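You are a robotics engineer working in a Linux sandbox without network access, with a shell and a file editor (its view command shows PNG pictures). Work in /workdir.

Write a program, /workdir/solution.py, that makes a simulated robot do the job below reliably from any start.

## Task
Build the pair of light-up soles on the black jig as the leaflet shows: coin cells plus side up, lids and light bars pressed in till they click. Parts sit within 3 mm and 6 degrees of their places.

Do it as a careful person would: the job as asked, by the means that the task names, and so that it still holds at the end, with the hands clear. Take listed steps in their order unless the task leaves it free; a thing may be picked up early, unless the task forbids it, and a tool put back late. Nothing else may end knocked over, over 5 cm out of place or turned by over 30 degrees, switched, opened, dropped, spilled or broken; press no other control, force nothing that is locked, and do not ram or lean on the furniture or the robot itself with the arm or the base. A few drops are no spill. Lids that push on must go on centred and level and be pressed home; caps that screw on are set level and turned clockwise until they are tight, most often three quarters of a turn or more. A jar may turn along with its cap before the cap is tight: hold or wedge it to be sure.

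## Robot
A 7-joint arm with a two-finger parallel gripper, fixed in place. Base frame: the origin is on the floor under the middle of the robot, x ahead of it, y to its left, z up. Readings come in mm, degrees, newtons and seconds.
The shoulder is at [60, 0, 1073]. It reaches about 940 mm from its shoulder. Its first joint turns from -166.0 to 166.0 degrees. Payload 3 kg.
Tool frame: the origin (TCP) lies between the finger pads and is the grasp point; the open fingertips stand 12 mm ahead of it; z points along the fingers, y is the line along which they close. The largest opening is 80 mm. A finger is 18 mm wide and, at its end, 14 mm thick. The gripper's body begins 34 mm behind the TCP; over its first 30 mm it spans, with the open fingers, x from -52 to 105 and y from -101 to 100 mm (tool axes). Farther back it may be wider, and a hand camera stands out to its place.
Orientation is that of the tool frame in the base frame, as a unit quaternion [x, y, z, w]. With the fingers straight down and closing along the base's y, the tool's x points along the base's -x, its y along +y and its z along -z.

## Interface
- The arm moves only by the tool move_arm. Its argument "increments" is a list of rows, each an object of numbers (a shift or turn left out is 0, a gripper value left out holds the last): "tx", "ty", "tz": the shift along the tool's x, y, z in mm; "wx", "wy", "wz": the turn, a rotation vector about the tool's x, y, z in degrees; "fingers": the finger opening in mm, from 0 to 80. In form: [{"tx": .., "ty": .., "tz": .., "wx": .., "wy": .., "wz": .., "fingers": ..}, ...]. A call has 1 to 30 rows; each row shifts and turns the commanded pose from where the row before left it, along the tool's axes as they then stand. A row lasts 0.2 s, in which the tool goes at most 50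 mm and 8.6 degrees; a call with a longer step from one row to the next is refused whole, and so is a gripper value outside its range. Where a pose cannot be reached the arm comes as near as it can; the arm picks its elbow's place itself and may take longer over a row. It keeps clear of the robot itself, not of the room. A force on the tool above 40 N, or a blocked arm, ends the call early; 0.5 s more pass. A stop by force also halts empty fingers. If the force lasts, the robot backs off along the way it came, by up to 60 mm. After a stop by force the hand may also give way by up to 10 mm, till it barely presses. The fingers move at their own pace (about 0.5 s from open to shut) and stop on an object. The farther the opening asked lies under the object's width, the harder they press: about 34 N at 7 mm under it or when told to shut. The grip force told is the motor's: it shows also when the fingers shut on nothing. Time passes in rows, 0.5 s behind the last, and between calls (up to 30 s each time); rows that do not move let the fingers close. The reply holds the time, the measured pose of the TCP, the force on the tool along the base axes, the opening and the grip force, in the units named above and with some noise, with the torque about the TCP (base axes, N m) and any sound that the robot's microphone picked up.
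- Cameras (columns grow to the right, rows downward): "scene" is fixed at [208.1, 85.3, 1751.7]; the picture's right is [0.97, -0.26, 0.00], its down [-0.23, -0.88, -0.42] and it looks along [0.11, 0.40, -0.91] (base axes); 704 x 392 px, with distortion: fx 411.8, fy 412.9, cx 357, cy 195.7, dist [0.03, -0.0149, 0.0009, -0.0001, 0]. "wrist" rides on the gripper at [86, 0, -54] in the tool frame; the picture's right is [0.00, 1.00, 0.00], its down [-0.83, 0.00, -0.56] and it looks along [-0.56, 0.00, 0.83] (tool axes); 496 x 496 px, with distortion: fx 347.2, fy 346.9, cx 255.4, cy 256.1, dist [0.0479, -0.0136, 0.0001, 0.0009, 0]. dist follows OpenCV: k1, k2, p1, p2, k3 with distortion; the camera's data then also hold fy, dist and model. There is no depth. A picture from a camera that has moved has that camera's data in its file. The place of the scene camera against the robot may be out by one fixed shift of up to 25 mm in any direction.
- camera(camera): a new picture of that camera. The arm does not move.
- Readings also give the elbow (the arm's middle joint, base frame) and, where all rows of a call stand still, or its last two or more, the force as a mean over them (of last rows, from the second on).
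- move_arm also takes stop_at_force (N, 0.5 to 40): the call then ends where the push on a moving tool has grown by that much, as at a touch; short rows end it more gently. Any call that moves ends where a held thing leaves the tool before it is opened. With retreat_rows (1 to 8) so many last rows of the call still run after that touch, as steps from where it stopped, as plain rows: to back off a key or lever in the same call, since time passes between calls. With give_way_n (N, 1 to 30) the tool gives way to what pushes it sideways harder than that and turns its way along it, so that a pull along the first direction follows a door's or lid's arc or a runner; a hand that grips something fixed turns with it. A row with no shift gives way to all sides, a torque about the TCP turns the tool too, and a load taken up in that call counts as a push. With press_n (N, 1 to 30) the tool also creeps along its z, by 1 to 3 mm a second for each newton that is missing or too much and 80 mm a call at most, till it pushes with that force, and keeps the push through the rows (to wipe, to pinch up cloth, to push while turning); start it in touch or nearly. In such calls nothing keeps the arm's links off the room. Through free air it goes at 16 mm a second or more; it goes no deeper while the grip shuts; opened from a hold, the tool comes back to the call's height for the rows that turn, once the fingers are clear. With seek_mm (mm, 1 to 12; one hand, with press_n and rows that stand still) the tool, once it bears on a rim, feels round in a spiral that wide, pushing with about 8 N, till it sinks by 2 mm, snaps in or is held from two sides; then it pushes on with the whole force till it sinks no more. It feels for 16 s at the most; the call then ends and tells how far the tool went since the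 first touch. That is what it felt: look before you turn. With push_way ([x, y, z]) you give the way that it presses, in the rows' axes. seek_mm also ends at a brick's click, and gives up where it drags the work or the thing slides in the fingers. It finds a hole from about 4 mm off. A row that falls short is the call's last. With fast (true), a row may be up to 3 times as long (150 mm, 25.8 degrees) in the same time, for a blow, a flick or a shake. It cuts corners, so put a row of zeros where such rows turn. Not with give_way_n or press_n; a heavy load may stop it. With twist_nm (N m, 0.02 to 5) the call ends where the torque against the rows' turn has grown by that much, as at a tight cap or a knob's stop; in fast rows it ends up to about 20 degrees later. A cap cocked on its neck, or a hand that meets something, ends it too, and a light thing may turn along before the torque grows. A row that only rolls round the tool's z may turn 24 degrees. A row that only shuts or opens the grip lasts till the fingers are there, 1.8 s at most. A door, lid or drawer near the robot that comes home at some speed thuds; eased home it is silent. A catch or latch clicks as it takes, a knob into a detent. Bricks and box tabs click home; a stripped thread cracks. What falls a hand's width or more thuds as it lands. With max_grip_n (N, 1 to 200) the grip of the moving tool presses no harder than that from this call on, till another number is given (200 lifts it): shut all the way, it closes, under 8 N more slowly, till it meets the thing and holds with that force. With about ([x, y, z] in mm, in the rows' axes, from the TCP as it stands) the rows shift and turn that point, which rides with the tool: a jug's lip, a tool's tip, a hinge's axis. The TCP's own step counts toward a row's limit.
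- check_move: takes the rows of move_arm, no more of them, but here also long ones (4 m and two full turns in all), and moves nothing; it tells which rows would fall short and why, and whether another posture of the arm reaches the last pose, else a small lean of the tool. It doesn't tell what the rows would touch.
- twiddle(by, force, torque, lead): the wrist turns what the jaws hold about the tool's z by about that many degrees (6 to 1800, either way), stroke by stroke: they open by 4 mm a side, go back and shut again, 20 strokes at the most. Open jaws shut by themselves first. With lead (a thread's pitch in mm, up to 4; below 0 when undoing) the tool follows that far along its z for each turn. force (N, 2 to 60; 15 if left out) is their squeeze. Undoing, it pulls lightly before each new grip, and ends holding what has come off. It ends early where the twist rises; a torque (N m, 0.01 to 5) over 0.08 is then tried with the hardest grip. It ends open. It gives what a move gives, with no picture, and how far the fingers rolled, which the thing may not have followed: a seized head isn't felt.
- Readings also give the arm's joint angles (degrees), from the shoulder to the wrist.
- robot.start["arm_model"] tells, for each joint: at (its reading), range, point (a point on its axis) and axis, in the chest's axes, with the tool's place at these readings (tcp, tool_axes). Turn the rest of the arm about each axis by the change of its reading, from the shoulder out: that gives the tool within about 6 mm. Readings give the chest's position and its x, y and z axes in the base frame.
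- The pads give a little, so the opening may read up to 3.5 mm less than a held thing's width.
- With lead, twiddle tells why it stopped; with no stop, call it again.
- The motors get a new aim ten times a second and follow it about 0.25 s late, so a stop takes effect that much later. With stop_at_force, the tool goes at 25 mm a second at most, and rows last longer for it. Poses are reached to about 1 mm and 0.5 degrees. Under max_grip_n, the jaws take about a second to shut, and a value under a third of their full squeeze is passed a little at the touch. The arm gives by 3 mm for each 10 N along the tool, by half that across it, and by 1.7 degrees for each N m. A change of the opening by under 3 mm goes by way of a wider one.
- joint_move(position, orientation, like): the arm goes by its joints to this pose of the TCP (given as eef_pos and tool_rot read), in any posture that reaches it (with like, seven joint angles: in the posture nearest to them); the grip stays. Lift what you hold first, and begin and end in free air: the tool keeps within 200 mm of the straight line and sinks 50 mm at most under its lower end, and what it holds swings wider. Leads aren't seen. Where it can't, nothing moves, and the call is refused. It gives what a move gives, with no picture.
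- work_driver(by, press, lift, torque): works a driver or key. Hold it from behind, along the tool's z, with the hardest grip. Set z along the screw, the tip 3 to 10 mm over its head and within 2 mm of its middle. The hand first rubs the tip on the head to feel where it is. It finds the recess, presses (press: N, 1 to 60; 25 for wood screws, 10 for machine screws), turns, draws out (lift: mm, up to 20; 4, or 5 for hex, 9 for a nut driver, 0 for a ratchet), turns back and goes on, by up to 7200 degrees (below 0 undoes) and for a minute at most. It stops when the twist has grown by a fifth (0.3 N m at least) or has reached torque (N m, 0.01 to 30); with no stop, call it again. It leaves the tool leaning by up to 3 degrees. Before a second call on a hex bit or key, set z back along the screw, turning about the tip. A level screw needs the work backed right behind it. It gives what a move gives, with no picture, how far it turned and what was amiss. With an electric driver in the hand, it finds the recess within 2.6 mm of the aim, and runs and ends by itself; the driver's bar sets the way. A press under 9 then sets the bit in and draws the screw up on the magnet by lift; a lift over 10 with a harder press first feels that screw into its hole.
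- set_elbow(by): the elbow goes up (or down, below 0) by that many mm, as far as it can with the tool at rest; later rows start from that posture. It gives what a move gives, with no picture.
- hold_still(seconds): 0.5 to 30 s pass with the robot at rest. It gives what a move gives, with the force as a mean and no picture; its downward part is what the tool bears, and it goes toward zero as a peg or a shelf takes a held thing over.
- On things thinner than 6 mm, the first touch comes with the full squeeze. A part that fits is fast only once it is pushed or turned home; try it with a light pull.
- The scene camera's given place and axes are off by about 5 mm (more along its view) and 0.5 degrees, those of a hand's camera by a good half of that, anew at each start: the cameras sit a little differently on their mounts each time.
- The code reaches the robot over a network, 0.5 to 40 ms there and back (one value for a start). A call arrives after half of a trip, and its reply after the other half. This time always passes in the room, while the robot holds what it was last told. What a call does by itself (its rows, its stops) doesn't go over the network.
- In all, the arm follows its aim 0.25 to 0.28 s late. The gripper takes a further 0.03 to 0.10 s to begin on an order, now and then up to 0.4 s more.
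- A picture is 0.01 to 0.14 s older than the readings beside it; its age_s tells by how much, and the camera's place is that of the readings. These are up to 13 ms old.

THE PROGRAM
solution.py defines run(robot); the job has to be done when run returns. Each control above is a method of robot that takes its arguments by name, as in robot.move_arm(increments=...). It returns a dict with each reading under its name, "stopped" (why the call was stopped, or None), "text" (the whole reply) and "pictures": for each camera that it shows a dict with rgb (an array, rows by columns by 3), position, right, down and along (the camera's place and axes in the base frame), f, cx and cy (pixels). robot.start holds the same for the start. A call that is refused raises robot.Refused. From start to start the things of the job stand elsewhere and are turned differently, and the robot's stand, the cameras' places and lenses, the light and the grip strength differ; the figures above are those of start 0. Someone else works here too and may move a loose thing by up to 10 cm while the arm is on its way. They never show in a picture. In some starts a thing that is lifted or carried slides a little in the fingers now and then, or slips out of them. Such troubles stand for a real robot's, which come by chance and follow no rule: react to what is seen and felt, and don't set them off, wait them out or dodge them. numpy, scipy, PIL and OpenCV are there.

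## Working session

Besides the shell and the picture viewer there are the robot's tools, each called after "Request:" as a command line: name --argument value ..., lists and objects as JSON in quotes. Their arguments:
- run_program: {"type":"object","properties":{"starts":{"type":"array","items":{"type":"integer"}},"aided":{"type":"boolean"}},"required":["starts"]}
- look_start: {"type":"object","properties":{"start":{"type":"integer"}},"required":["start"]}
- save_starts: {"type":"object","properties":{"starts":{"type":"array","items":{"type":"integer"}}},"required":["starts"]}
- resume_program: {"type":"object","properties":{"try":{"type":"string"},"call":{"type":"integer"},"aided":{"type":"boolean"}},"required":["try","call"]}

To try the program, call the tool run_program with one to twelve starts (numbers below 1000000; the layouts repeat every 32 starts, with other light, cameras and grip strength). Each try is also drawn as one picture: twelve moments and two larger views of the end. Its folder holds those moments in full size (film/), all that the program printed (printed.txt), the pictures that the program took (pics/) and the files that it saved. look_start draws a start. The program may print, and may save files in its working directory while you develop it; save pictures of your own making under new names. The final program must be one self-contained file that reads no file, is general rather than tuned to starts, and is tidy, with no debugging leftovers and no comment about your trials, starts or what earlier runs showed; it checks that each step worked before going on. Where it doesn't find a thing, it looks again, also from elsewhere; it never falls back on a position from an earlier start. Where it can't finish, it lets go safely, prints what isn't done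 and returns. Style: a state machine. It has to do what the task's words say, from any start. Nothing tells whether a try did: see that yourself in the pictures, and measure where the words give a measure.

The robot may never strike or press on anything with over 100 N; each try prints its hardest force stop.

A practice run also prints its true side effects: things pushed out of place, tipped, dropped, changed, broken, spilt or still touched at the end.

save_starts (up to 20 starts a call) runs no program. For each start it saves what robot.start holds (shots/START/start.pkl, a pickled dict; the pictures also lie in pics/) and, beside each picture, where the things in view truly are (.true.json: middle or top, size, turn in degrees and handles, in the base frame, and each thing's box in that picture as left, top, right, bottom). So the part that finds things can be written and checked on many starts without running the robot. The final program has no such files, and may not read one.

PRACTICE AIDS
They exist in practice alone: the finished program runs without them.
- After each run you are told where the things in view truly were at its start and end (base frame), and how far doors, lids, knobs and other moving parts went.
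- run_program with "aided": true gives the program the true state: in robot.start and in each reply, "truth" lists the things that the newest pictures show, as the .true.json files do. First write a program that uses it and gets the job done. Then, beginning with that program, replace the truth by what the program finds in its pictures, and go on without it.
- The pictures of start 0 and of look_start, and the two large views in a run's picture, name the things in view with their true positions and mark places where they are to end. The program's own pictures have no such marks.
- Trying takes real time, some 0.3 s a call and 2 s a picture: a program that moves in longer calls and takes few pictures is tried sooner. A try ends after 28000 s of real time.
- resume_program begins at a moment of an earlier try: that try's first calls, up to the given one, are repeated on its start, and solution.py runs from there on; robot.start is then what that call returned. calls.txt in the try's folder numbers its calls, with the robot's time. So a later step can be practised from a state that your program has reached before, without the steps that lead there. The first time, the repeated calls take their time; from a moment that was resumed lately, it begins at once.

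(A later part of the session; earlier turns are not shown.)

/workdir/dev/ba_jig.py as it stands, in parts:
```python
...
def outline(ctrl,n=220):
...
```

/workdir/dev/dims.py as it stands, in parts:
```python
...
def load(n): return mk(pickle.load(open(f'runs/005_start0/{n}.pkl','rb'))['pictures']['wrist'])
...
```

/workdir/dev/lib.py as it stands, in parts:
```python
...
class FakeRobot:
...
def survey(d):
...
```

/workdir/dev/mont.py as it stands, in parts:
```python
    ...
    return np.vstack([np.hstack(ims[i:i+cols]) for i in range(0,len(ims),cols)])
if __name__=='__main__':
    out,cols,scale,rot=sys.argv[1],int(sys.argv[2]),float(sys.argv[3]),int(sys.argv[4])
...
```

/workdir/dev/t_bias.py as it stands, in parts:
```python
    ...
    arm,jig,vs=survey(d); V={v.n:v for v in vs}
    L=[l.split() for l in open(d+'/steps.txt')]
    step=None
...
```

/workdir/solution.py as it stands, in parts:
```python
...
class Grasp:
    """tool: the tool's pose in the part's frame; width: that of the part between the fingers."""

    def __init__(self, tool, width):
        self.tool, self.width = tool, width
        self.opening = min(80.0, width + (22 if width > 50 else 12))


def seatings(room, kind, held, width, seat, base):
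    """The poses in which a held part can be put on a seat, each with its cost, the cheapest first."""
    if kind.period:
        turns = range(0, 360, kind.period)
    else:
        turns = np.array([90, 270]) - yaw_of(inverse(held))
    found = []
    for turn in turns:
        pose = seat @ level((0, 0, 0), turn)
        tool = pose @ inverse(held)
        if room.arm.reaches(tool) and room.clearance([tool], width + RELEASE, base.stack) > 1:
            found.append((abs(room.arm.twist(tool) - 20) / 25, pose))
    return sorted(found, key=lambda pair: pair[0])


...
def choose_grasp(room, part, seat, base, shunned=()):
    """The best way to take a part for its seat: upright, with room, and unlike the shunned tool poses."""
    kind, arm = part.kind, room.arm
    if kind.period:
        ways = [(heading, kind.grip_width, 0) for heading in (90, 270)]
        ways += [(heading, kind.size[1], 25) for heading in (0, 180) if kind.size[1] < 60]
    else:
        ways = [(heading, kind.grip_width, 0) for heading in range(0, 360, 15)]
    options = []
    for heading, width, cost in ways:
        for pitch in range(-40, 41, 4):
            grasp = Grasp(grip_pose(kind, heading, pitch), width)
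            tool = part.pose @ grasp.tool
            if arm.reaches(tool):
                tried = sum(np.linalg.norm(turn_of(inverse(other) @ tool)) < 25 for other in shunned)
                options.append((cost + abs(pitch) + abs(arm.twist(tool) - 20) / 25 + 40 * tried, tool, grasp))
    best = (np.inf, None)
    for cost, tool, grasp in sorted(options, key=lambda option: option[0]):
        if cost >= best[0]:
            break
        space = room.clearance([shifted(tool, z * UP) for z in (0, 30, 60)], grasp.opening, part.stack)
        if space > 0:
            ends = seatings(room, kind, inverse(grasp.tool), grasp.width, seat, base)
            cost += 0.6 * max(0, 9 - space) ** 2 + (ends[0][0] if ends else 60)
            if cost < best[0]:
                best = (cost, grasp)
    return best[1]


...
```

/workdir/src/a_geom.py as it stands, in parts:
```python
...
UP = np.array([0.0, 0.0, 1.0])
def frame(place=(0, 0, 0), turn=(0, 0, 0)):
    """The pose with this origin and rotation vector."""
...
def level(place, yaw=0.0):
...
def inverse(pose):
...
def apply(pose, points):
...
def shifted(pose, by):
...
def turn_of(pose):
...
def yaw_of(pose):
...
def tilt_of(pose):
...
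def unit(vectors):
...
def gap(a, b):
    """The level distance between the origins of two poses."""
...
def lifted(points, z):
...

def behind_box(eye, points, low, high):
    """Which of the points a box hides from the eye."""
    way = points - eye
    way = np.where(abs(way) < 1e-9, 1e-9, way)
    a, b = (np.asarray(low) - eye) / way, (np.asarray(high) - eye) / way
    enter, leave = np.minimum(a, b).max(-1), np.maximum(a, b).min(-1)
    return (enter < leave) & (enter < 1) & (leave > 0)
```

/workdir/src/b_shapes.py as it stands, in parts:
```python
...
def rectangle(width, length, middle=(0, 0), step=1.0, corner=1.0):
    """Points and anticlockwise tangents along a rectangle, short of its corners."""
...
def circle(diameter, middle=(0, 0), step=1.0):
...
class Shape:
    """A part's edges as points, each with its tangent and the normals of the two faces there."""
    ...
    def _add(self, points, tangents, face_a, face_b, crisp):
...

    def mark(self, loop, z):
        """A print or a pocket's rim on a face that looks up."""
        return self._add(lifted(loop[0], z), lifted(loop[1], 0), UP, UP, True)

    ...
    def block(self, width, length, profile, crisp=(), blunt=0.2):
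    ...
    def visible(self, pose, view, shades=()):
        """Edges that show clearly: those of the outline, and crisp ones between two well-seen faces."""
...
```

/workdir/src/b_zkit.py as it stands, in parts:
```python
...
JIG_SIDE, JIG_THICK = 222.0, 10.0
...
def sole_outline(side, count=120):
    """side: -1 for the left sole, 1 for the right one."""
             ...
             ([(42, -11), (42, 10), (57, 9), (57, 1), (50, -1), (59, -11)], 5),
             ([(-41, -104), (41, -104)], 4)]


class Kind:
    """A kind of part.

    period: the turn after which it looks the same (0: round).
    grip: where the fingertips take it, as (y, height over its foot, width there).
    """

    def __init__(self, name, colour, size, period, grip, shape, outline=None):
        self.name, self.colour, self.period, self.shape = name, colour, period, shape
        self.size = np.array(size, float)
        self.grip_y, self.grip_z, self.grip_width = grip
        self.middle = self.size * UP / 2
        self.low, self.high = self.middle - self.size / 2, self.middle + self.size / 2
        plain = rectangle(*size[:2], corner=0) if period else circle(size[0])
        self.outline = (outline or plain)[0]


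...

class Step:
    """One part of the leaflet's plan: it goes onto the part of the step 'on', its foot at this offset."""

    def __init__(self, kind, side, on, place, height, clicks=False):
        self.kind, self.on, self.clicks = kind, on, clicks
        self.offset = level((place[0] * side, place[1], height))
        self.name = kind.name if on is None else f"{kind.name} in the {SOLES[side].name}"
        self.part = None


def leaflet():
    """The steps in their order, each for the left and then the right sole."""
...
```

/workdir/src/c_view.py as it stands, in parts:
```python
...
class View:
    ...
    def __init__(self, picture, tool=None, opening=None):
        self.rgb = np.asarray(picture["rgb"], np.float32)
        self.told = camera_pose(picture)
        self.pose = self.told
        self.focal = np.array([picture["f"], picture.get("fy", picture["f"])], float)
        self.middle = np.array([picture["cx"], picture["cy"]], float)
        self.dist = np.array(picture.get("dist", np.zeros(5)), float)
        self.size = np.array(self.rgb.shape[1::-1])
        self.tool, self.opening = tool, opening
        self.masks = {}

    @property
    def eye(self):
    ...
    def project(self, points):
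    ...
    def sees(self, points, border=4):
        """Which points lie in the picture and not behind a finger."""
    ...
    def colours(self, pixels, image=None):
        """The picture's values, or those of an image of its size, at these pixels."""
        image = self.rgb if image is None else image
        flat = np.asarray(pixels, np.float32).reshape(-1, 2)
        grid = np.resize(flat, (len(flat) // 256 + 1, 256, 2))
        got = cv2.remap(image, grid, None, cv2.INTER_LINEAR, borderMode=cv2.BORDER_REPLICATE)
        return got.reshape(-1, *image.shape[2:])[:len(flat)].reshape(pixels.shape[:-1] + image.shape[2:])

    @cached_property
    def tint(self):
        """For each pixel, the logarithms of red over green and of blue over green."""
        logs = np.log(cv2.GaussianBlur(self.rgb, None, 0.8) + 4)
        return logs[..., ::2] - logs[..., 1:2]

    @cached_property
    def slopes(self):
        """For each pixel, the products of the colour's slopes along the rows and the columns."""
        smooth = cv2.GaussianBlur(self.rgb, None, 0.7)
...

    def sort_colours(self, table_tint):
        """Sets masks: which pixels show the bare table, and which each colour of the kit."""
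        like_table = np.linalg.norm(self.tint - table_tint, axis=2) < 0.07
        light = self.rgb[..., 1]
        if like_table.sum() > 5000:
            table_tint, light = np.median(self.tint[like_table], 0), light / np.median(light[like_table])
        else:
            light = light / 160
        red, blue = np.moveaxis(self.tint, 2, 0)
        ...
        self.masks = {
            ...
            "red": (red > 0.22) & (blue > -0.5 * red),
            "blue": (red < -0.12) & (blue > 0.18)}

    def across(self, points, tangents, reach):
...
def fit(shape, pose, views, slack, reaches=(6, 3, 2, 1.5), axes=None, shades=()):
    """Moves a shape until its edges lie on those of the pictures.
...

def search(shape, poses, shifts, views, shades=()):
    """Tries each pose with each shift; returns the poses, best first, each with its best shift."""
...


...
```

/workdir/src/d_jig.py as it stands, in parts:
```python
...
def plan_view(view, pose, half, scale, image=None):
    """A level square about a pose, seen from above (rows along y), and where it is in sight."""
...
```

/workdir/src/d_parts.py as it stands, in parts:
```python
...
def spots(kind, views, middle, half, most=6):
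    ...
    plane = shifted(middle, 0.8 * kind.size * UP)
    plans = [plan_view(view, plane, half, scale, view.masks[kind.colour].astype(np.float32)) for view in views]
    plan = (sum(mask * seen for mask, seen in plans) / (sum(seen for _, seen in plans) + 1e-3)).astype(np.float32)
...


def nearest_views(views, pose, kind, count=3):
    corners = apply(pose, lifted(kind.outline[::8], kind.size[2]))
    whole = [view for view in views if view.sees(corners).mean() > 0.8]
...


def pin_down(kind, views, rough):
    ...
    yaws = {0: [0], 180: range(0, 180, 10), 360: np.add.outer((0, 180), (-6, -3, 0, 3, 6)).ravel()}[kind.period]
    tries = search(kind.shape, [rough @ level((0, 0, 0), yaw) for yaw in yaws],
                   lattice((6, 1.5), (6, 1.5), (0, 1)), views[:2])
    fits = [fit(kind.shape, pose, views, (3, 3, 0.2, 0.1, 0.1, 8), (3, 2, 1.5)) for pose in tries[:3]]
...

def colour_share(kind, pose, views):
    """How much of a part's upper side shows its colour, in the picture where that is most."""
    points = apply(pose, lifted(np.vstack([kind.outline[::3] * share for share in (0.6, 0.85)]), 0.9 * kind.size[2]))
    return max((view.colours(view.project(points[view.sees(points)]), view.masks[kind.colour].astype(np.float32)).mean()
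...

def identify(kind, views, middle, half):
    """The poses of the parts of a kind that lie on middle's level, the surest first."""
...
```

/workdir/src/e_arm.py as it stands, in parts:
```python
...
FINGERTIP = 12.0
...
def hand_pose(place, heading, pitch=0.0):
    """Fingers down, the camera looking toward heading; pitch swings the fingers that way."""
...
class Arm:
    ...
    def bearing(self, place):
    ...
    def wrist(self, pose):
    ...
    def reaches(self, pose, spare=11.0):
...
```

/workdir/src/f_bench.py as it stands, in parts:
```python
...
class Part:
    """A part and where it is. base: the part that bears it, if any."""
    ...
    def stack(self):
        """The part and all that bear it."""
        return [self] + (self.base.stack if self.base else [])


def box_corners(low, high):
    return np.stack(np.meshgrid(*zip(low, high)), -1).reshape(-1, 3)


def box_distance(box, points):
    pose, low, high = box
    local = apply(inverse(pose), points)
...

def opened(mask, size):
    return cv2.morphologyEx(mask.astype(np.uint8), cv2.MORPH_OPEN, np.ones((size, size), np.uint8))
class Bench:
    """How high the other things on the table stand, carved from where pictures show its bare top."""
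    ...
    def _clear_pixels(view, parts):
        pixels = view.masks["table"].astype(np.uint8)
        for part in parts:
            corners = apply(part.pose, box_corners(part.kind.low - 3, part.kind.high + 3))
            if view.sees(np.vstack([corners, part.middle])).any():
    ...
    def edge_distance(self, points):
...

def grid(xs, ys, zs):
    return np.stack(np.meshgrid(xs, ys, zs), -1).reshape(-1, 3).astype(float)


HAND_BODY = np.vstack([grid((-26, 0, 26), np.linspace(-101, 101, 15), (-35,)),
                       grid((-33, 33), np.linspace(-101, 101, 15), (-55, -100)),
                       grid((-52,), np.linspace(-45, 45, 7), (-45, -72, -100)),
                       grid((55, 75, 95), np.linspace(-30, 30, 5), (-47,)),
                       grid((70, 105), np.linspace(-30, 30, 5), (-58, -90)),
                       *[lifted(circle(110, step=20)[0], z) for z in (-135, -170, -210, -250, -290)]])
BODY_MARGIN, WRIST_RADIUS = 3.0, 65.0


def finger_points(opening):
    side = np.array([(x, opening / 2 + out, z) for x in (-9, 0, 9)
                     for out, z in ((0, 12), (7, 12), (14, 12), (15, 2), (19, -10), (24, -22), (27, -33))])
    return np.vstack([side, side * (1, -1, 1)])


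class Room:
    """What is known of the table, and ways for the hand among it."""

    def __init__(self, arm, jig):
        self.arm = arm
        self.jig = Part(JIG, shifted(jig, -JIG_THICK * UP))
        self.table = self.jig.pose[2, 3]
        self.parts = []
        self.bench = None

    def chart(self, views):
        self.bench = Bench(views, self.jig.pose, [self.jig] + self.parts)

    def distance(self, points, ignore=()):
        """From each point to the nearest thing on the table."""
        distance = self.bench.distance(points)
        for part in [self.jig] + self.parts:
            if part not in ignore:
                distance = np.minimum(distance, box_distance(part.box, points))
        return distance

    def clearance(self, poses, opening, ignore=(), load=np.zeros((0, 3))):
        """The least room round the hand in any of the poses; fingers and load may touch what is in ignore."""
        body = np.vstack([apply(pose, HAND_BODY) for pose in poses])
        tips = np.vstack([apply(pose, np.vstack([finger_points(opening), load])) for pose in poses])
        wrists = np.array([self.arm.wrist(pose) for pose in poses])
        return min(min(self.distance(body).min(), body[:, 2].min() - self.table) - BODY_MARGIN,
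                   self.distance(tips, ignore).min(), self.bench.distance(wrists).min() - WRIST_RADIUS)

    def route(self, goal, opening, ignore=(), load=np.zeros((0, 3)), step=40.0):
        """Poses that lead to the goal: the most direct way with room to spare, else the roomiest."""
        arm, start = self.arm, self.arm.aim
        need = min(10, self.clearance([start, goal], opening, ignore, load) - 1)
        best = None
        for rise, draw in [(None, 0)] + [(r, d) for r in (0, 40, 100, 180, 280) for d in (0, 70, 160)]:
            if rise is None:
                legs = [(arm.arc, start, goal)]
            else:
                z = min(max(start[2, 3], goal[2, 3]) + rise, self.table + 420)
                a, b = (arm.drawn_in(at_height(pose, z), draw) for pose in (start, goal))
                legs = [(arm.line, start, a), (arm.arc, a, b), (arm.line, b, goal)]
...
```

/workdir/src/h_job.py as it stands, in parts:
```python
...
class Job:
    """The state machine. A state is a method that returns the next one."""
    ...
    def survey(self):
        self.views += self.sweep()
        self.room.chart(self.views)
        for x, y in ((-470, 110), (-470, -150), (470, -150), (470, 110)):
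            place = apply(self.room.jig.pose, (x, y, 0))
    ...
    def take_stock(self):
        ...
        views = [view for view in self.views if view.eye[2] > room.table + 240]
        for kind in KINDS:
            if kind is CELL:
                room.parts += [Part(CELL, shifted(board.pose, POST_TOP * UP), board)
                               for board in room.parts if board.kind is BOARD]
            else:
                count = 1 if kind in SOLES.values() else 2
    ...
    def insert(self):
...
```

View /workdir/pics/a.png

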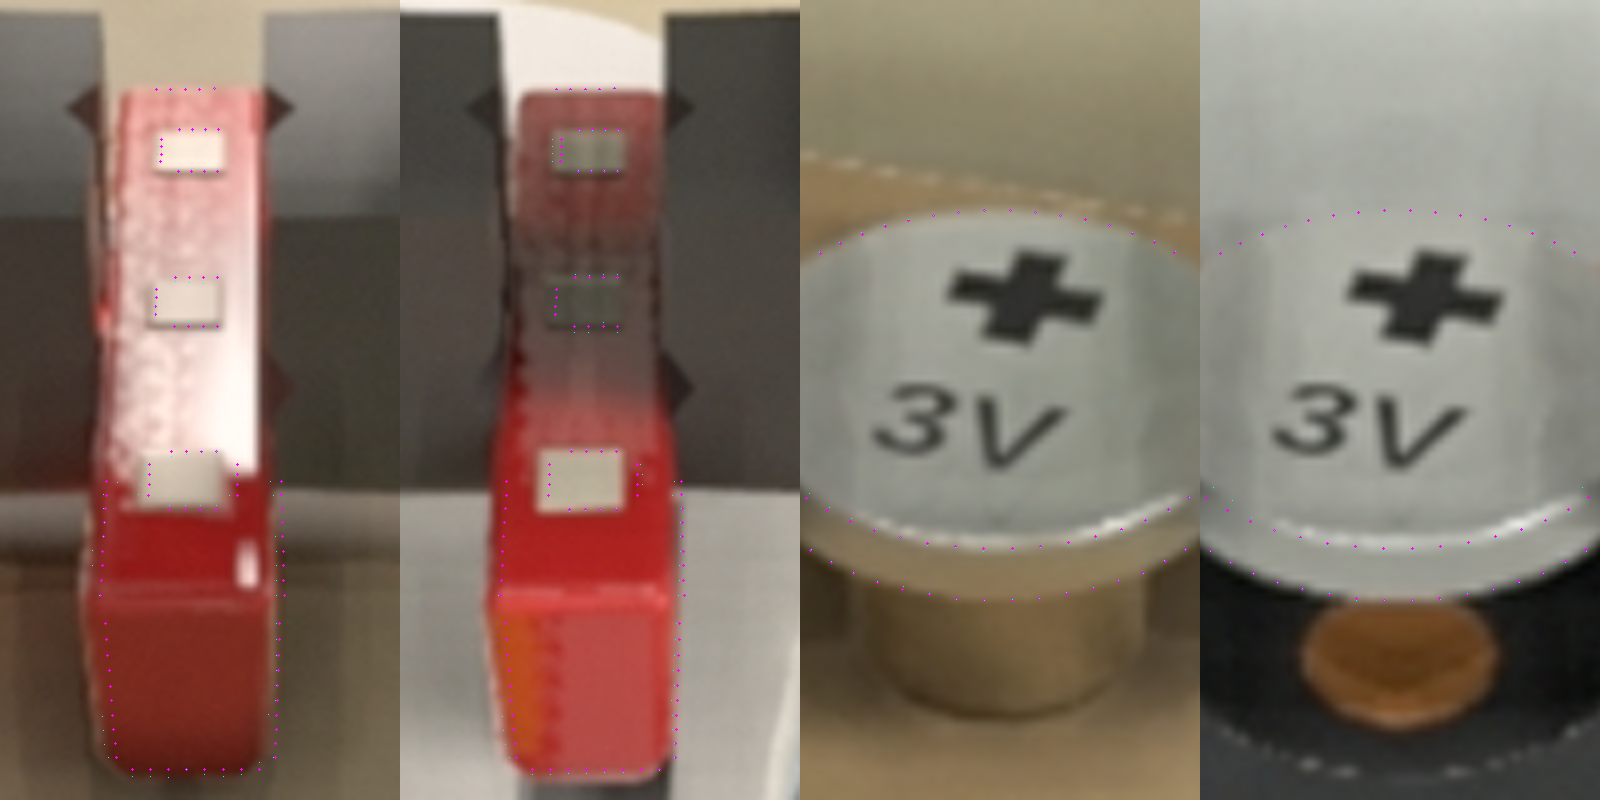

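```bash
cd /workdir && python - <<'E'
import re
def sub(p,a,b):
    s=open(p).read(); assert a in s,(p,a); open(p,'w').write(s.replace(a,b))
def between(p,a,b,new):
    s=open(p).read(); i=s.index(a); j=s.index(b,i) if b else len(s); open(p,'w').write(s[:i]+new+s[j:])

# geometry
sub('src/a_geom.py','def behind_box(','''def grid(xs, ys, zs):
    return np.stack(np.meshgrid(xs, ys, zs), -1).reshape(-1, 3).astype(float)


def lattice(aside, up, step):
    """Shifts of up to so much aside and up or down."""
    flat, upright = (step * np.arange(-round(reach / step), round(reach / step) + 1) for reach in (aside, up))
    return grid(flat, flat, upright)


def turn_between(a, b):
    """The least turn that takes one direction to another, as a pose."""
    axis = np.cross(a, b)
    return frame(turn=unit(axis) * np.degrees(np.arctan2(np.linalg.norm(axis), np.dot(a, b))))


def about(point, turn):
    """A turn (a pose) about a point."""
    return frame(point) @ turn @ frame(-np.asarray(point))


def behind_box(''')

# shapes
sub('src/b_shapes.py','''    def mark(self, loop, z):
        """A print or a pocket's rim on a face that looks up."""
        return self._add(lifted(loop[0], z), lifted(loop[1], 0), UP, UP, True)''','''    def mark(self, loop, z, facing=UP):
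        """A print or a pocket's rim on a level face."""
        return self._add(lifted(loop[0], z), lifted(loop[1], 0), facing, facing, True)''')

# kit
between('src/b_zkit.py','class Kind:','class Step:','''PINS = [(-72.9, -89.0), (-31.5, -89.2), (-92.7, 42.3), (-12.2, 31.9), (-80.5, 78.7), (-26.2, 87.1),
        (72.9, -89.0), (31.5, -89.2), (93.5, 33.8), (12.0, 41.9), (80.5, 78.7), (26.2, 87.1)]
HEEL, OUTER_SLOT, INNER_SLOT, FOREFOOT = np.array([(0.1, -58.6), (16.55, -6.7), (-16.35, -6.7), (-1.4, 45.1)])
SOLE_TOP, POST_TOP = 22.0, 17.0


class Kind:
    """A kind of part.

    period: the turn after which it looks the same (0: round).
    grip: where the fingertips take it, as (y, height over its foot, width there).
    seated: the edges to go by once it is built in, where they are not its usual ones.
    """

    def __init__(self, name, colour, size, period, grip=(0, 0, 0), shape=None, outline=None, seated=None):
        self.name, self.colour, self.period = name, colour, period
        self.shape, self.seated = shape, seated or shape
        self.size = np.array(size, float)
        self.grip_y, self.grip_z, self.grip_width = grip
        self.middle = self.size * UP / 2
        self.low, self.high = self.middle - self.size / 2, self.middle + self.size / 2
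        self.outline = (outline or (rectangle(*size[:2], step=3, corner=0) if period else circle(size[0], step=2)))[0]
        self.hull = np.vstack([lifted(self.outline, 0), lifted(self.outline, size[2])])
        self.radius = np.linalg.norm(self.outline, axis=1).max()
        self.rim = int(self.radius) + 30
        inside = np.zeros((4 * self.rim + 1, 4 * self.rim + 1), np.uint8)
        cv2.fillPoly(inside, [np.round(2 * (self.outline + self.rim)).astype(np.int32)], 1)
        self.field = (cv2.distanceTransform(1 - inside, cv2.DIST_L2, 5) - cv2.distanceTransform(inside, cv2.DIST_L2, 5)) / 2

    def aside(self, local):
        """How far points in its frame lie outside its outline."""
        near = np.clip(local[..., :2], -self.rim, self.rim)
        cell = np.round(2 * (near + self.rim)).astype(int)
        return self.field[cell[..., 1], cell[..., 0]] + np.linalg.norm(local[..., :2] - near, axis=-1)

    def lowest(self, pose):
        return apply(pose, self.hull)[:, 2].min()


def sole_kind(name, side):
    shape, mirror = Shape(), (side, 1)
    for rim in (rectangle(30.3, 36.2, HEEL * mirror), rectangle(10.0, 44.9, OUTER_SLOT * mirror),
                rectangle(10.0, 44.9, INNER_SLOT * mirror), circle(39.1, FOREFOOT * mirror), sole_outline(side)):
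        shape.mark(rim, SOLE_TOP)
    return Kind(name, "white", (71, 178.6, SOLE_TOP), 360, (-22, 11.5, 58), shape, sole_outline(side))


def bar_kind(colour):
    shape = Shape().block(8.9, 43.7, [(2.0, 0), (0, 1.7), (0, 12.1), (0.85, 12.9)])
    for y in (-14, 0, 14):
        shape.mark(rectangle(4.3, 4.3, (0, y)), 13.3)
    return Kind(colour + " light bar", colour, (8.9, 43.7, 13.3), 180, (0, 5, 8.9), shape)


JIG = Kind("jig", "black", (JIG_SIDE, JIG_SIDE, JIG_THICK), 360)
PIN = Kind("pin", None, (8, 8, 13), 0)
SOLES = {-1: sole_kind("left sole", -1), 1: sole_kind("right sole", 1)}
CASE = Kind("battery case", "black", (28.7, 34.7, 15.6), 180, (0, 5, 28.7),
            Shape().block(28.66, 34.65, [(1.16, 0), (0, 1.73), (0, 10.76)])
            .block(24.96, 31.25, [(0, 9.76), (0, 14.2), (0.9, 15.56)]).mark(circle(21.24), 15.56),
            seated=Shape().mark(circle(21.24), 15.56).mark(circle(7.93, step=0.4), 11.95))
CELL = Kind("coin cell", None, (20, 20, 3.1), 0, (0, 0.6, 20),
            Shape().disc(20.0, [(0, 0.78), (0, 3.1)], crisp=(1,)))
BOARD = Kind("parts board", "wood", (39.5, 59.1, 7.6), 180,
             shape=Shape().block(39.5, 59.1, [(0, 0.55), (0, 7.6)], crisp=(1,)))
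LID = Kind("battery lid", "yellow", (28.9, 34.8, 8.5), 180, (0, 2.5, 28.9),
           Shape().block(28.87, 34.8, [(0, 0), (0, 8.5)], crisp=(0, 1)).mark(rectangle(25.6, 31.6), 0, -UP))
RED_BAR, BLUE_BAR = bar_kind("red"), bar_kind("blue")
PAD = Kind("forefoot pad", "green", (38, 38, 11.7), 0, (0, 4, 38),
           Shape().disc(38.0, [(1.44, 0), (0, 2.5), (0, 9.7), (0.22, 10.0), (10, 11.3)], crisp=(0,)))
KINDS = [*SOLES.values(), CASE, BOARD, LID, RED_BAR, BLUE_BAR, PAD]


''')
sub('src/b_zkit.py','''-104)], 4)]


PINS''','''-104)], 4)]
PINS''')

# views
between('src/c_view.py','    @cached_property\n    def slopes','    def sort_colours','''    def slopes(self, colour=None):
        """For each pixel, the products of the slopes along rows and columns: of the picture or of a mask."""
        if colour not in self._slopes:
            image, blur = (self.rgb, 0.7) if colour is None else (np.dstack([self.masks[colour]] * 3) * 90, 1.5)
            smooth = cv2.GaussianBlur(image, None, blur)
            du, dv = (cv2.Sobel(smooth, -1, *order, scale=1 / 8) for order in ((1, 0), (0, 1)))
            self._slopes[colour] = np.dstack([(du * du).sum(2), 2 * (du * dv).sum(2), (dv * dv).sum(2)])
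        return self._slopes[colour]

''')
sub('src/c_view.py','        self.masks = {}\n','        self.masks, self._slopes = {}, {}\n')
sub('src/c_view.py','        self.masks = {\n','        masks = {\n')
sub('src/c_view.py','''(blue > 0.18)}
''','''(blue > 0.18),
            "copper": (red > 0.22) & (blue < -0.25)}
        self.masks = {name: mask.astype(np.float32) for name, mask in masks.items()}
''')
between('src/c_view.py','def search(',None,'''def edge_scores(shape, poses, shifts, views, shades=(), colour=None):
    """For each pose and each shift of it, how well the shape's edges lie along those of the pictures."""
    scores = np.zeros((len(poses), len(shifts)))
    for row, pose in zip(scores, poses):
        count = 10
        for view in views:
            chosen = np.flatnonzero(shape.visible(pose, view, shades))
            chosen = chosen[::len(chosen) // 60 + 1]
            if len(chosen):
                points = apply(pose, shape.points[chosen])
                v, u = unit(view.project(points + 0.1 * shape.tangents[chosen] @ pose[:3, :3].T)
                            - view.project(points)).T * [[-1], [1]]
                slopes = view.colours(view.project(points + shifts[:, None]), view.slopes(colour))
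                across = np.maximum((slopes * np.c_[u * u, u * v, v * v]).sum(2), 0)
                whole = slopes[..., 0] + slopes[..., 2] + 1e-6
                row += ((across / whole) ** 4 * np.sqrt(across / (across + 200))).sum(1)
                count += len(chosen)
        row /= count
    return scores


def search(shape, poses, shifts, views, shades=(), colour=None):
    """The poses, best first, each with its best shift."""
    scores = edge_scores(shape, poses, shifts, views, shades, colour)
    return [shifted(poses[n], shifts[scores[n].argmax()]) for n in np.argsort(-scores.max(1))]


''')

# bench
between('src/f_bench.py','def box_corners','def opened','')
sub('src/f_bench.py','box_corners(part.kind.low - 3, part.kind.high + 3)','grid(*zip(part.kind.low - 3, part.kind.high + 3))')
sub('src/f_bench.py','''def grid(xs, ys, zs):
    return np.stack(np.meshgrid(xs, ys, zs), -1).reshape(-1, 3).astype(float)


''','')
sub('src/f_bench.py','''        return [self] + (self.base.stack if self.base else [])
''','''        return [self] + (self.base.stack if self.base else [])

    def distance(self, points, stretch=1.0):
        """From each point to the part; a gap above it counts stretch times."""
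        local = apply(inverse(self.pose), points)
        aside, beyond = self.kind.aside(local), np.maximum(local[..., 2] - self.kind.size[2], -local[..., 2])
        distance = np.hypot(np.maximum(aside, 0), np.maximum(beyond, 0)) + np.minimum(np.maximum(aside, beyond), 0)
        return np.maximum(distance, stretch * (points[..., 2] - apply(self.pose, self.kind.hull)[:, 2].max()))
''')
between('src/f_bench.py','class Room:','    def route(','''class Room:
    """What is known of the table, and ways for the hand among it."""

    def __init__(self, arm, jig):
        self.arm = arm
        self.jig = Part(JIG, shifted(jig, -JIG_THICK * UP))
        self.pins = [Part(PIN, jig @ level((x, y, 0))) for x, y in PINS]
        self.table = self.jig.pose[2, 3]
        self.parts = []
        self.bench = None

    def chart(self, views):
        self.bench = Bench(views, self.jig.pose, [self.jig] + self.parts)

    def ground(self, points):
        """The height at which something comes to rest over each of these points."""
        height = np.full(points.shape[:-1], self.table)
        for part in [self.jig] + self.parts:
            local = apply(inverse(part.pose), points)
            tops = np.where(part.kind.aside(local) < 0, part.kind.size[2], -np.inf)
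            if part.kind is BOARD:
                tops = np.where(np.linalg.norm(local[..., :2], axis=-1) < 5, POST_TOP, tops)
            height = np.maximum(height, part.pose[2, 3] + tops)
        return height

    def distance(self, points, ignore=(), stretch=1.0):
        """From each point to the nearest thing on the table."""
        distance = self.bench.distance(points)
        for part in [self.jig] + self.pins + self.parts:
            near = np.linalg.norm(points - part.middle, axis=1) < part.kind.radius + 80
            if part not in ignore and near.any():
                distance[near] = np.minimum(distance[near], part.distance(points[near], stretch))
        return distance

    def clearance(self, poses, opening, ignore=(), load=np.zeros((0, 3)), working=False):
        """The least room round the hand in any of the poses.

        Fingers and load may touch what is in ignore. A working hand needs little room below it.
        """
        body = np.vstack([apply(pose, HAND_BODY) for pose in poses])
        tips = np.vstack([apply(pose, np.vstack([finger_points(opening), load])) for pose in poses])
        wrists = np.array([self.arm.wrist(pose) for pose in poses])
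        over_table = 8 * (body[:, 2].min() - self.table - 0.5) if working else min(body[:, 2].min(), tips[:, 2].min()) - self.table
        return min(over_table, self.distance(body).min() - BODY_MARGIN, self.bench.distance(wrists).min() - WRIST_RADIUS,
                   self.distance(tips, ignore, 20 if working else 1).min())

''')
sub('src/f_bench.py','def route(self, goal, opening, ignore=(), load','def route(self, goal, opening, load')
s=open('src/f_bench.py').read().replace('opening, ignore, load)','opening, load=load)').replace('view.masks["table"].astype(np.uint8)','view.masks["table"].astype(np.uint8)'); open('src/f_bench.py','w').write(s)

# parts
sub('src/d_parts.py','view.masks[kind.colour].astype(np.float32)) for view in views]','view.masks[kind.colour]) for view in views]')
sub('src/d_parts.py','''for yaw in yaws],
                   lattice((6, 1.5), (6, 1.5), (0, 1)), views[:2])''','''for yaw in yaws], lattice(6, 0, 1.5), views[:2])''')
sub('src/d_parts.py','kind.outline[::8]','kind.outline[::3]')
between('src/d_parts.py','def colour_share','def identify','')
open('src/d_parts.py','a').write('''def colour_share(colour, points, views):
    """How many of the points show a colour, in the picture where they are most."""
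    return max((view.colours(view.project(points[view.sees(points)]), view.masks[colour]).mean()
                for view in views if view.sees(points).any()), default=0.0)


def looks_right(kind, pose, views):
    """Whether the colours bear a part out; an empty well, which has a cell's outline, shows its contact."""
    if kind is CELL:
        return colour_share("copper", apply(pose, lattice(4, 0, 1)), views) < 0.15
    inner = np.vstack([lifted(kind.outline * share, 0.85 * kind.size[2]) for share in (0.55, 0.8)])
    return colour_share(kind.colour, apply(pose, inner), views) > 0.3


def shows_print(pose, views):
    """Whether the face of a cell that looks up carries the plus sign."""
    face = pose @ level(CELL.size * UP * (pose[2, 2] > 0))
    disc = cv2.getStructuringElement(cv2.MORPH_ELLIPSE, (65, 65))
    shades = []
    for view in views:
        grey = plan_view(view, face, 8, 0.25)[0].mean(-1) + 2
        shades.append(grey / cv2.morphologyEx(grey, cv2.MORPH_CLOSE, np.ones((17, 17), np.uint8)))
    return ((np.median(shades, 0) < 0.65) & (disc > 0)).sum() / 16 > 5


def rests(kind, step):
    """The ways in which a part can lie on something level, its middle at the origin."""
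    ways = [((0, turn, 0), kind.period or step) for turn in (0, 180)] + [((0, 90, 0), 360)]
    if kind.period and kind.size[1] < 40:
        ways.append(((90, 0, 0), 360))
    return [level((0, 0, 0), yaw) @ frame(turn=turn) @ frame(-kind.middle)
            for turn, period in ways[:1 if kind.period == 360 else None] for yaw in range(0, period, step)]


LEANS = [frame(turn=apply(level((0, 0, 0), way), (lean, 0, 0)))
         for lean, count in ((18, 6), (38, 10), (60, 12)) for way in np.arange(count) * 360 / count]


def comb(kind, view, places, leaning=False, most=6):
    """Middles at which a picture may show a part that rests on one of these places, by its edges alone."""
    poses = rests(kind, 15)[:1 if kind is CELL else None]
    if leaning:
        poses = [lean @ poses[0] for lean in LEANS]
    origin = places[np.linalg.norm(view.project(places) - view.middle, axis=1).argmin()]
    poses = [shifted(pose, origin - kind.lowest(pose) * UP) for pose in poses]
    scores = edge_scores(kind.shape, poses, places - origin, [view]) * view.sees(places, 12)
    found = []
    for _ in range(most):
        pose, place = np.unravel_index(scores.argmax(), scores.shape)
        found.append(apply(poses[pose], kind.middle) + places[place] - origin)
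        scores[:, np.linalg.norm((places - places[place])[:, :2], axis=1) < 12] = 0
    return found


def locate(kind, views, middle, shades=(), leaning=False):
    """The pose of a part that lies in any way with its middle near a point, and the support for it."""
    colour = None if kind is CASE else kind.colour
    poses = rests(kind, 4 if kind.period == 360 else 15 if leaning else 10)
    if leaning:
        leans = LEANS[:6] if kind.period == 360 else LEANS[:16] if kind.period else LEANS
        poses += [lean @ pose for lean in leans for pose in poses[:None if kind.period else 2]]
    shifts = lattice(5, 7.5, 2.5) if colour else lattice(3, 6, 1.5)
    best = (-np.inf, None, 0.0)
    tries = search(kind.shape, [shifted(pose, middle) for pose in poses], shifts, views, shades, colour)
    # The outline says little about which face is up, so the best pose is also tried rolled over.
    rolled = [tries[0] @ about(kind.middle, frame(turn=(0, turn, 0))) for turn in (90, 180, 270) if kind.period != 360]
    for guess in tries[:12] + rolled:
        pose, support = fit(kind.shape, guess, views, (3, 3, 3, 10, 10, 10), (5, 4, 3, 2, 1.5), shades=shades)
        merit = (support - 0.45) * sum(kind.shape.visible(pose, view, shades).sum() for view in views)
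        if support > 0 and merit > best[0] and looks_right(kind, pose, views):
            best = (merit, pose, support)
    return best[1:]


''')
E
cat > src/g_grasp.py <<'E'
# ---------------------------------------------------------------- grasps

PAD_POINTS = grid(np.linspace(-9, 9, 37), (0,), np.linspace(-6, FINGERTIP, 73))
PAD_POINT_AREA = 0.125
RELEASE = 8.0
EASY_TWIST = 20.0


class Grasp:
    """tool: the tool's pose in the part's frame; width: that of the part between the fingers."""

    def __init__(self, tool, width):
        self.tool, self.width = tool, width
        self.opening = min(80.0, width + (18 if width > 50 else 10))


def corner_grip(kind, site, height, pitch):
    """A grip with the fingertips low, the patch where the pads touch centred on the site."""
    pose = hand_pose((0, 0, 0), 0, pitch)
    pads = apply(pose, PAD_POINTS)
    tip = kind.grip_z - 0.03 * abs(pitch)
    touching = pads[pads[:, 2] - pads[:, 2].min() + tip < height]
    return site @ shifted(pose, (-touching[:, 0].mean(), 0, tip - pads[:, 2].min() - height / 2))


def touch_area(kind, tool):
    """How much of a finger's pad lies against the part."""
    pads = apply(tool, PAD_POINTS) - kind.middle
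    inside = (abs(pads) < kind.size / 2 - 0.3).all(1)
    if not kind.period:
        inside &= np.linalg.norm(pads[:, :2], axis=1) < (kind.radius if abs(tool[2, 1]) > 0.5 else 4.5)
    return inside.sum() * PAD_POINT_AREA


def grasps(kind, pose):
    """The ways to take a part that lies like this, each with a cost."""
    up = pose[2, :3]
    if kind.period:
        axes = [((side, 0, 0), kind.grip_width, 0) for side in (-1, 1)]
        axes += [((0, side, 0), kind.size[1], 25) for side in (-1, 1) if kind.size[1] < 60]
    else:
        first = np.arctan2(up[0], -up[1])
        axes = [((np.cos(a), np.sin(a), 0), kind.grip_width, 0) for a in first + np.radians(np.arange(0, 360, 15))]
    axes += [((0, 0, side), kind.size[2], 25) for side in (-1, 1)]
    for axis, width, cost in axes:
        roll = np.degrees(np.arcsin(min(1, abs(up @ axis))))
        if roll > 32:
            continue
        site = frame(kind.middle + (0, kind.grip_y, 0))
        z = unit(up - (up @ axis) * np.array(axis))
        site[:3, :3] = np.c_[np.cross(axis, z), axis, z]
        flat = abs(z[2]) > 0.96
        for pitch in (*range(-52, 33, 4), 34):
            price = cost + abs(pitch) + 1.5 * roll
            if flat and (z[2] > 0 or kind is CELL):
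                yield price, Grasp(corner_grip(kind, site, kind.size[2], pitch), width)
            if up[2] < 0.999 or pitch == 0:
                for beyond in (4, 1.5, 0, -1.8, -4):
                    tool = site @ hand_pose((0, 0, 0), 0, pitch) @ frame((beyond - FINGERTIP) * UP)
                    area = touch_area(kind, tool)
                    if area > 12:
                        yield price + 20 + 300 / area, Grasp(tool, width)


def protrusion(held):
    """How far a held part's foot stands out beyond the fingertips."""
    return apply(inverse(held), grid((-9, 9), (0,), (FINGERTIP,)))[:, 2].min()


def seatings(room, kind, held, width, seat, base):
    """The poses in which a held part can be put on a seat, each with its cost, the cheapest first."""
    if held[2, 2] > -0.5 or protrusion(held) < -1.2:
        return []
    turns = range(0, 360, kind.period) if kind.period else np.array([90, 270]) - yaw_of(inverse(held))
    found = []
    for turn in turns:
        pose = seat @ level((0, 0, 0), turn)
        tool = pose @ inverse(held)
        if room.arm.reaches(tool) and room.clearance([tool], width + RELEASE, base.stack, working=True) > 1:
            found.append((abs(room.arm.twist(tool) - EASY_TWIST) / 25, pose))
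    return sorted(found, key=lambda pair: pair[0])


def laying(kind, held, width):
    """How a held part is best laid on the table.

    Returns the quarter turns that it will still be from upright, and the tool's pose over the spot.
    """
    closing = held[1, :3]
    if abs(closing[2]) < 0.5:
        sides = [side * unit(np.cross(closing, UP)) for side in (-1, 1)]
    else:
        sides = [side * np.eye(3)[axis] for side in (-1, 1) for axis in (0, 1)]
    for rank, up in [(0, UP)] + [(1, side) for side in sides if abs(side) @ kind.size < 41 or not kind.period] + [(2, -UP)]:
        vertical = held[:3, :3] @ up
        if vertical[2] > -0.3:
            continue
        for short in (0, 3, 6):
            turn = turn_between(vertical, -UP)
            angle = np.linalg.norm(turn_of(turn))
            tool = hand_pose((0, 0, 0), 0) @ frame(turn=turn_of(turn) * max(0, 1 - short / max(angle, 1)))
            middle = apply(tool @ held, kind.middle)
            tool = shifted(tool, (-middle[0], -middle[1], -kind.lowest(tool @ held)))
            if apply(tool, HAND_BODY)[:, 2].min() > 1 and apply(tool, finger_points(width))[:, 2].min() > -1.2:
                return rank, tool
    return 3, None


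def free_spot(room, kind, tool, width, near, shunned=()):
    """The tool's pose for laying a part down on the bare table near a point, given its pose over the spot."""
    spots = apply(room.jig.pose, lattice(500, 0, 20))
    spots = spots[room.bench.edge_distance(spots) > kind.radius + 25]
    reach = np.linalg.norm((spots - room.arm.shoulder)[:, :2], axis=1)
    space = room.distance(spots + UP) - kind.radius
    for place in shunned:
        space = np.minimum(space, np.linalg.norm((spots - place)[:, :2], axis=1) - 50)
    cost = np.linalg.norm(spots - near, axis=1) + 12 * np.maximum(0, 35 - space) + 3 * np.maximum(0, abs(reach - 560) - 130)
    for spot in spots[space > 8][np.argsort(cost[space > 8])][:120]:
        for twist in (0, 180, 30, -30, 150, 60, -60, 120, 90, -90):
            pose = level(spot, room.arm.bearing(spot) + twist) @ tool
            if room.arm.reaches(pose, 20) and room.clearance([pose, shifted(pose, 50 * UP)], width + RELEASE, working=True) > 4:
                return pose
    return None


def choose_grasp(room, part, seat, base, shunned=()):
    """The best way to take a part for its seat: upright, with room, and unlike the shunned tool poses."""
    kind, arm = part.kind, room.arm
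    options = []
    for cost, grasp in grasps(kind, part.pose):
        tool = part.pose @ grasp.tool
        if arm.reaches(tool, 6) and apply(tool, finger_points(grasp.opening))[:, 2].min() > room.table + 0.15:
            tried = sum(np.linalg.norm(turn_of(inverse(other) @ tool)) < 25 and gap(other, tool) < 12 for other in shunned)
            cost += abs(arm.twist(tool) - EASY_TWIST) / 25 + 40 * tried + 15 * (not arm.reaches(tool))
            options.append((cost, tool, grasp))
    best = (np.inf, None)
    for cost, tool, grasp in sorted(options, key=lambda option: option[0]):
        if cost >= best[0]:
            break
        space = room.clearance([shifted(tool, z * UP) for z in (0, 25, 55)], grasp.opening, [part], working=True)
        if space > 0.3:
            held = inverse(grasp.tool)
            ends = seatings(room, kind, held, grasp.width, seat, base)
            cost += 0.6 * max(0, 8 - space) ** 2 + (ends[0][0] if ends else 60 + 150 * laying(kind, held, grasp.width)[0])
            if cost < best[0]:
                best = (cost, grasp)
    return best[1]


E
cat > dev/t_grasp.py <<'E'
import sys; sys.path.insert(0,'dev')
from lib import *
def stock(d):
    f=d+'/room.pk'
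    arm,jig,vs=survey(d); n=int([l for l in open(d+'/steps.txt') if 'stock' in l][0].split()[0])
    v=vs[0]; ring=apply(jig,lifted(np.vstack([rectangle(s,s,step=4)[0] for s in (252,272,292)]),-10)); tt=np.median(v.colours(v.project(ring[v.sees(ring)]),v.tint),0)
    for v in vs:
        if v.n<=n: v.sort_colours(tt)
    job=Job(FakeRobot(arm.robot.start)); job.arm=arm; job.table_tint=tt; job.room=Room(arm,jig); job.views=[v for v in vs if v.n<=n]
    AK=KINDS+[CELL]
    if os.path.exists(f):
        job.room.parts=[Part(AK[k],p) for k,p in pickle.load(open(f,'rb'))]; job.room.chart(job.views)
    else:
        job.take_stock(); pickle.dump([(AK.index(p.kind),p.pose) for p in job.room.parts],open(f,'wb'))
    return job,{v.n:v for v in vs}
if __name__=='__main__':
  for d in sys.argv[1:]:
    job,V=stock(d); room,arm=job.room,job.arm; out=[]; t0=time.time(); steps=leaflet()
    for st in steps:
        base=st.on.part if st.on else room.jig; seat=base.pose@st.offset
        p=min([p for p in room.parts if p.kind is st.kind and not p.built_in],key=lambda p:gap(p.pose,seat))
        g=choose_grasp(room,p,seat,base)
        if g is None: out.append(st.kind.name+' NONE')
        else:
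            t=p.pose@g.tool; c=room.clearance([t],g.opening,[p],working=True); e=seatings(room,p.kind,inverse(g.tool),g.width,seat,base)
            pit=180-tilt_of(t)
            if pit>1 or c<7 or not e or g.width!=p.kind.grip_width: out.append(f"{st.kind.name.split()[-1]} p{pit:.0f} tw{arm.twist(t):.0f} c{c:.0f}{'' if e else ' relay'}{'' if g.width==p.kind.grip_width else ' long'}")
        p.pose=seat; p.base=base; p.built_in=True; st.part=p
    print(d[-2:],'%.0fs'%(time.time()-t0),' | '.join(out))
  spot=free_spot(room,PAD,hand_pose((0,0,20),0),40,room.jig.pose[:3,3])[:3,3]*(1,1,0)+room.table*UP
  for st in steps[3:14:2]:
    K=st.kind; room.parts.remove(st.part)
    for turn in ((0,90,0),(0,180,0),(0,35,0),(35,0,0)):
        P=level(spot,10)@frame(turn=turn)@frame(-K.middle); p=Part(K,shifted(P,(room.table-K.lowest(P))*UP)); out=[]; t0=time.time()
        for k in range(4):
            g=choose_grasp(room,p,st.part.pose,st.on.part)
            if g is None: out.append('NONE'); break
            h=inverse(g.tool); t=p.pose@g.tool; out.append(f'p{180-tilt_of(t):.0f} w{g.width:.0f} a{touch_area(K,g.tool):.0f}')
            if seatings(room,K,h,g.width,st.part.pose,st.on.part) or (K in(CELL,CASE) and tilt_of(p.pose)<40): out.append('seat'); break
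            r,tl=laying(K,h,g.width); s=free_spot(room,K,tl,g.width,spot) if tl is not None else None
            if s is None: out.append(f'rank{r} nospot'); break
            out.append(f'-> rank{r} p{180-tilt_of(s):.0f} tilt{tilt_of(s@h):.0f};'); P=s@h; up=P[2,:3]; a=np.eye(3)[abs(up).argmax()]*np.sign(up[abs(up).argmax()]) if K.period or r!=1 else unit(up*(1,1,0))
            P=P@about(K.middle,turn_between(a,up)); p.pose=shifted(P,(room.table-K.lowest(P))*UP)
        print(K.name,turn,'%.0fs'%(time.time()-t0),*out)
    room.parts.append(st.part)
E
python - <<'E'
p='/workdir/src/h_job.py'; s=open(p).read()
i=s.index("        for kind in KINDS:"); j=s.index("        room.chart(self.views)\n        note")
s=s[:i]+'''        for kind in KINDS:
            count = 1 if kind in SOLES.values() else 2
            room.parts += [Part(kind, pose) for pose in identify(kind, views, room.jig.pose, 520)[:count]]
        room.parts += [Part(CELL, shifted(part.pose, POST_TOP * UP)) for part in room.parts if part.kind is BOARD]
'''+s[j:]
open(p,'w').write(s)
E
python dev/t_grasp.py runs/014_start{0,34,39,44}
```

```text
Traceback (most recent call last):
  File "/workdir/dev/t_grasp.py", line 21, in <module>
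    p=min([p for p in room.parts if p.kind is st.kind and not p.built_in],key=lambda p:gap(p.pose,seat))
ValueError: min() iterable argument is empty
```

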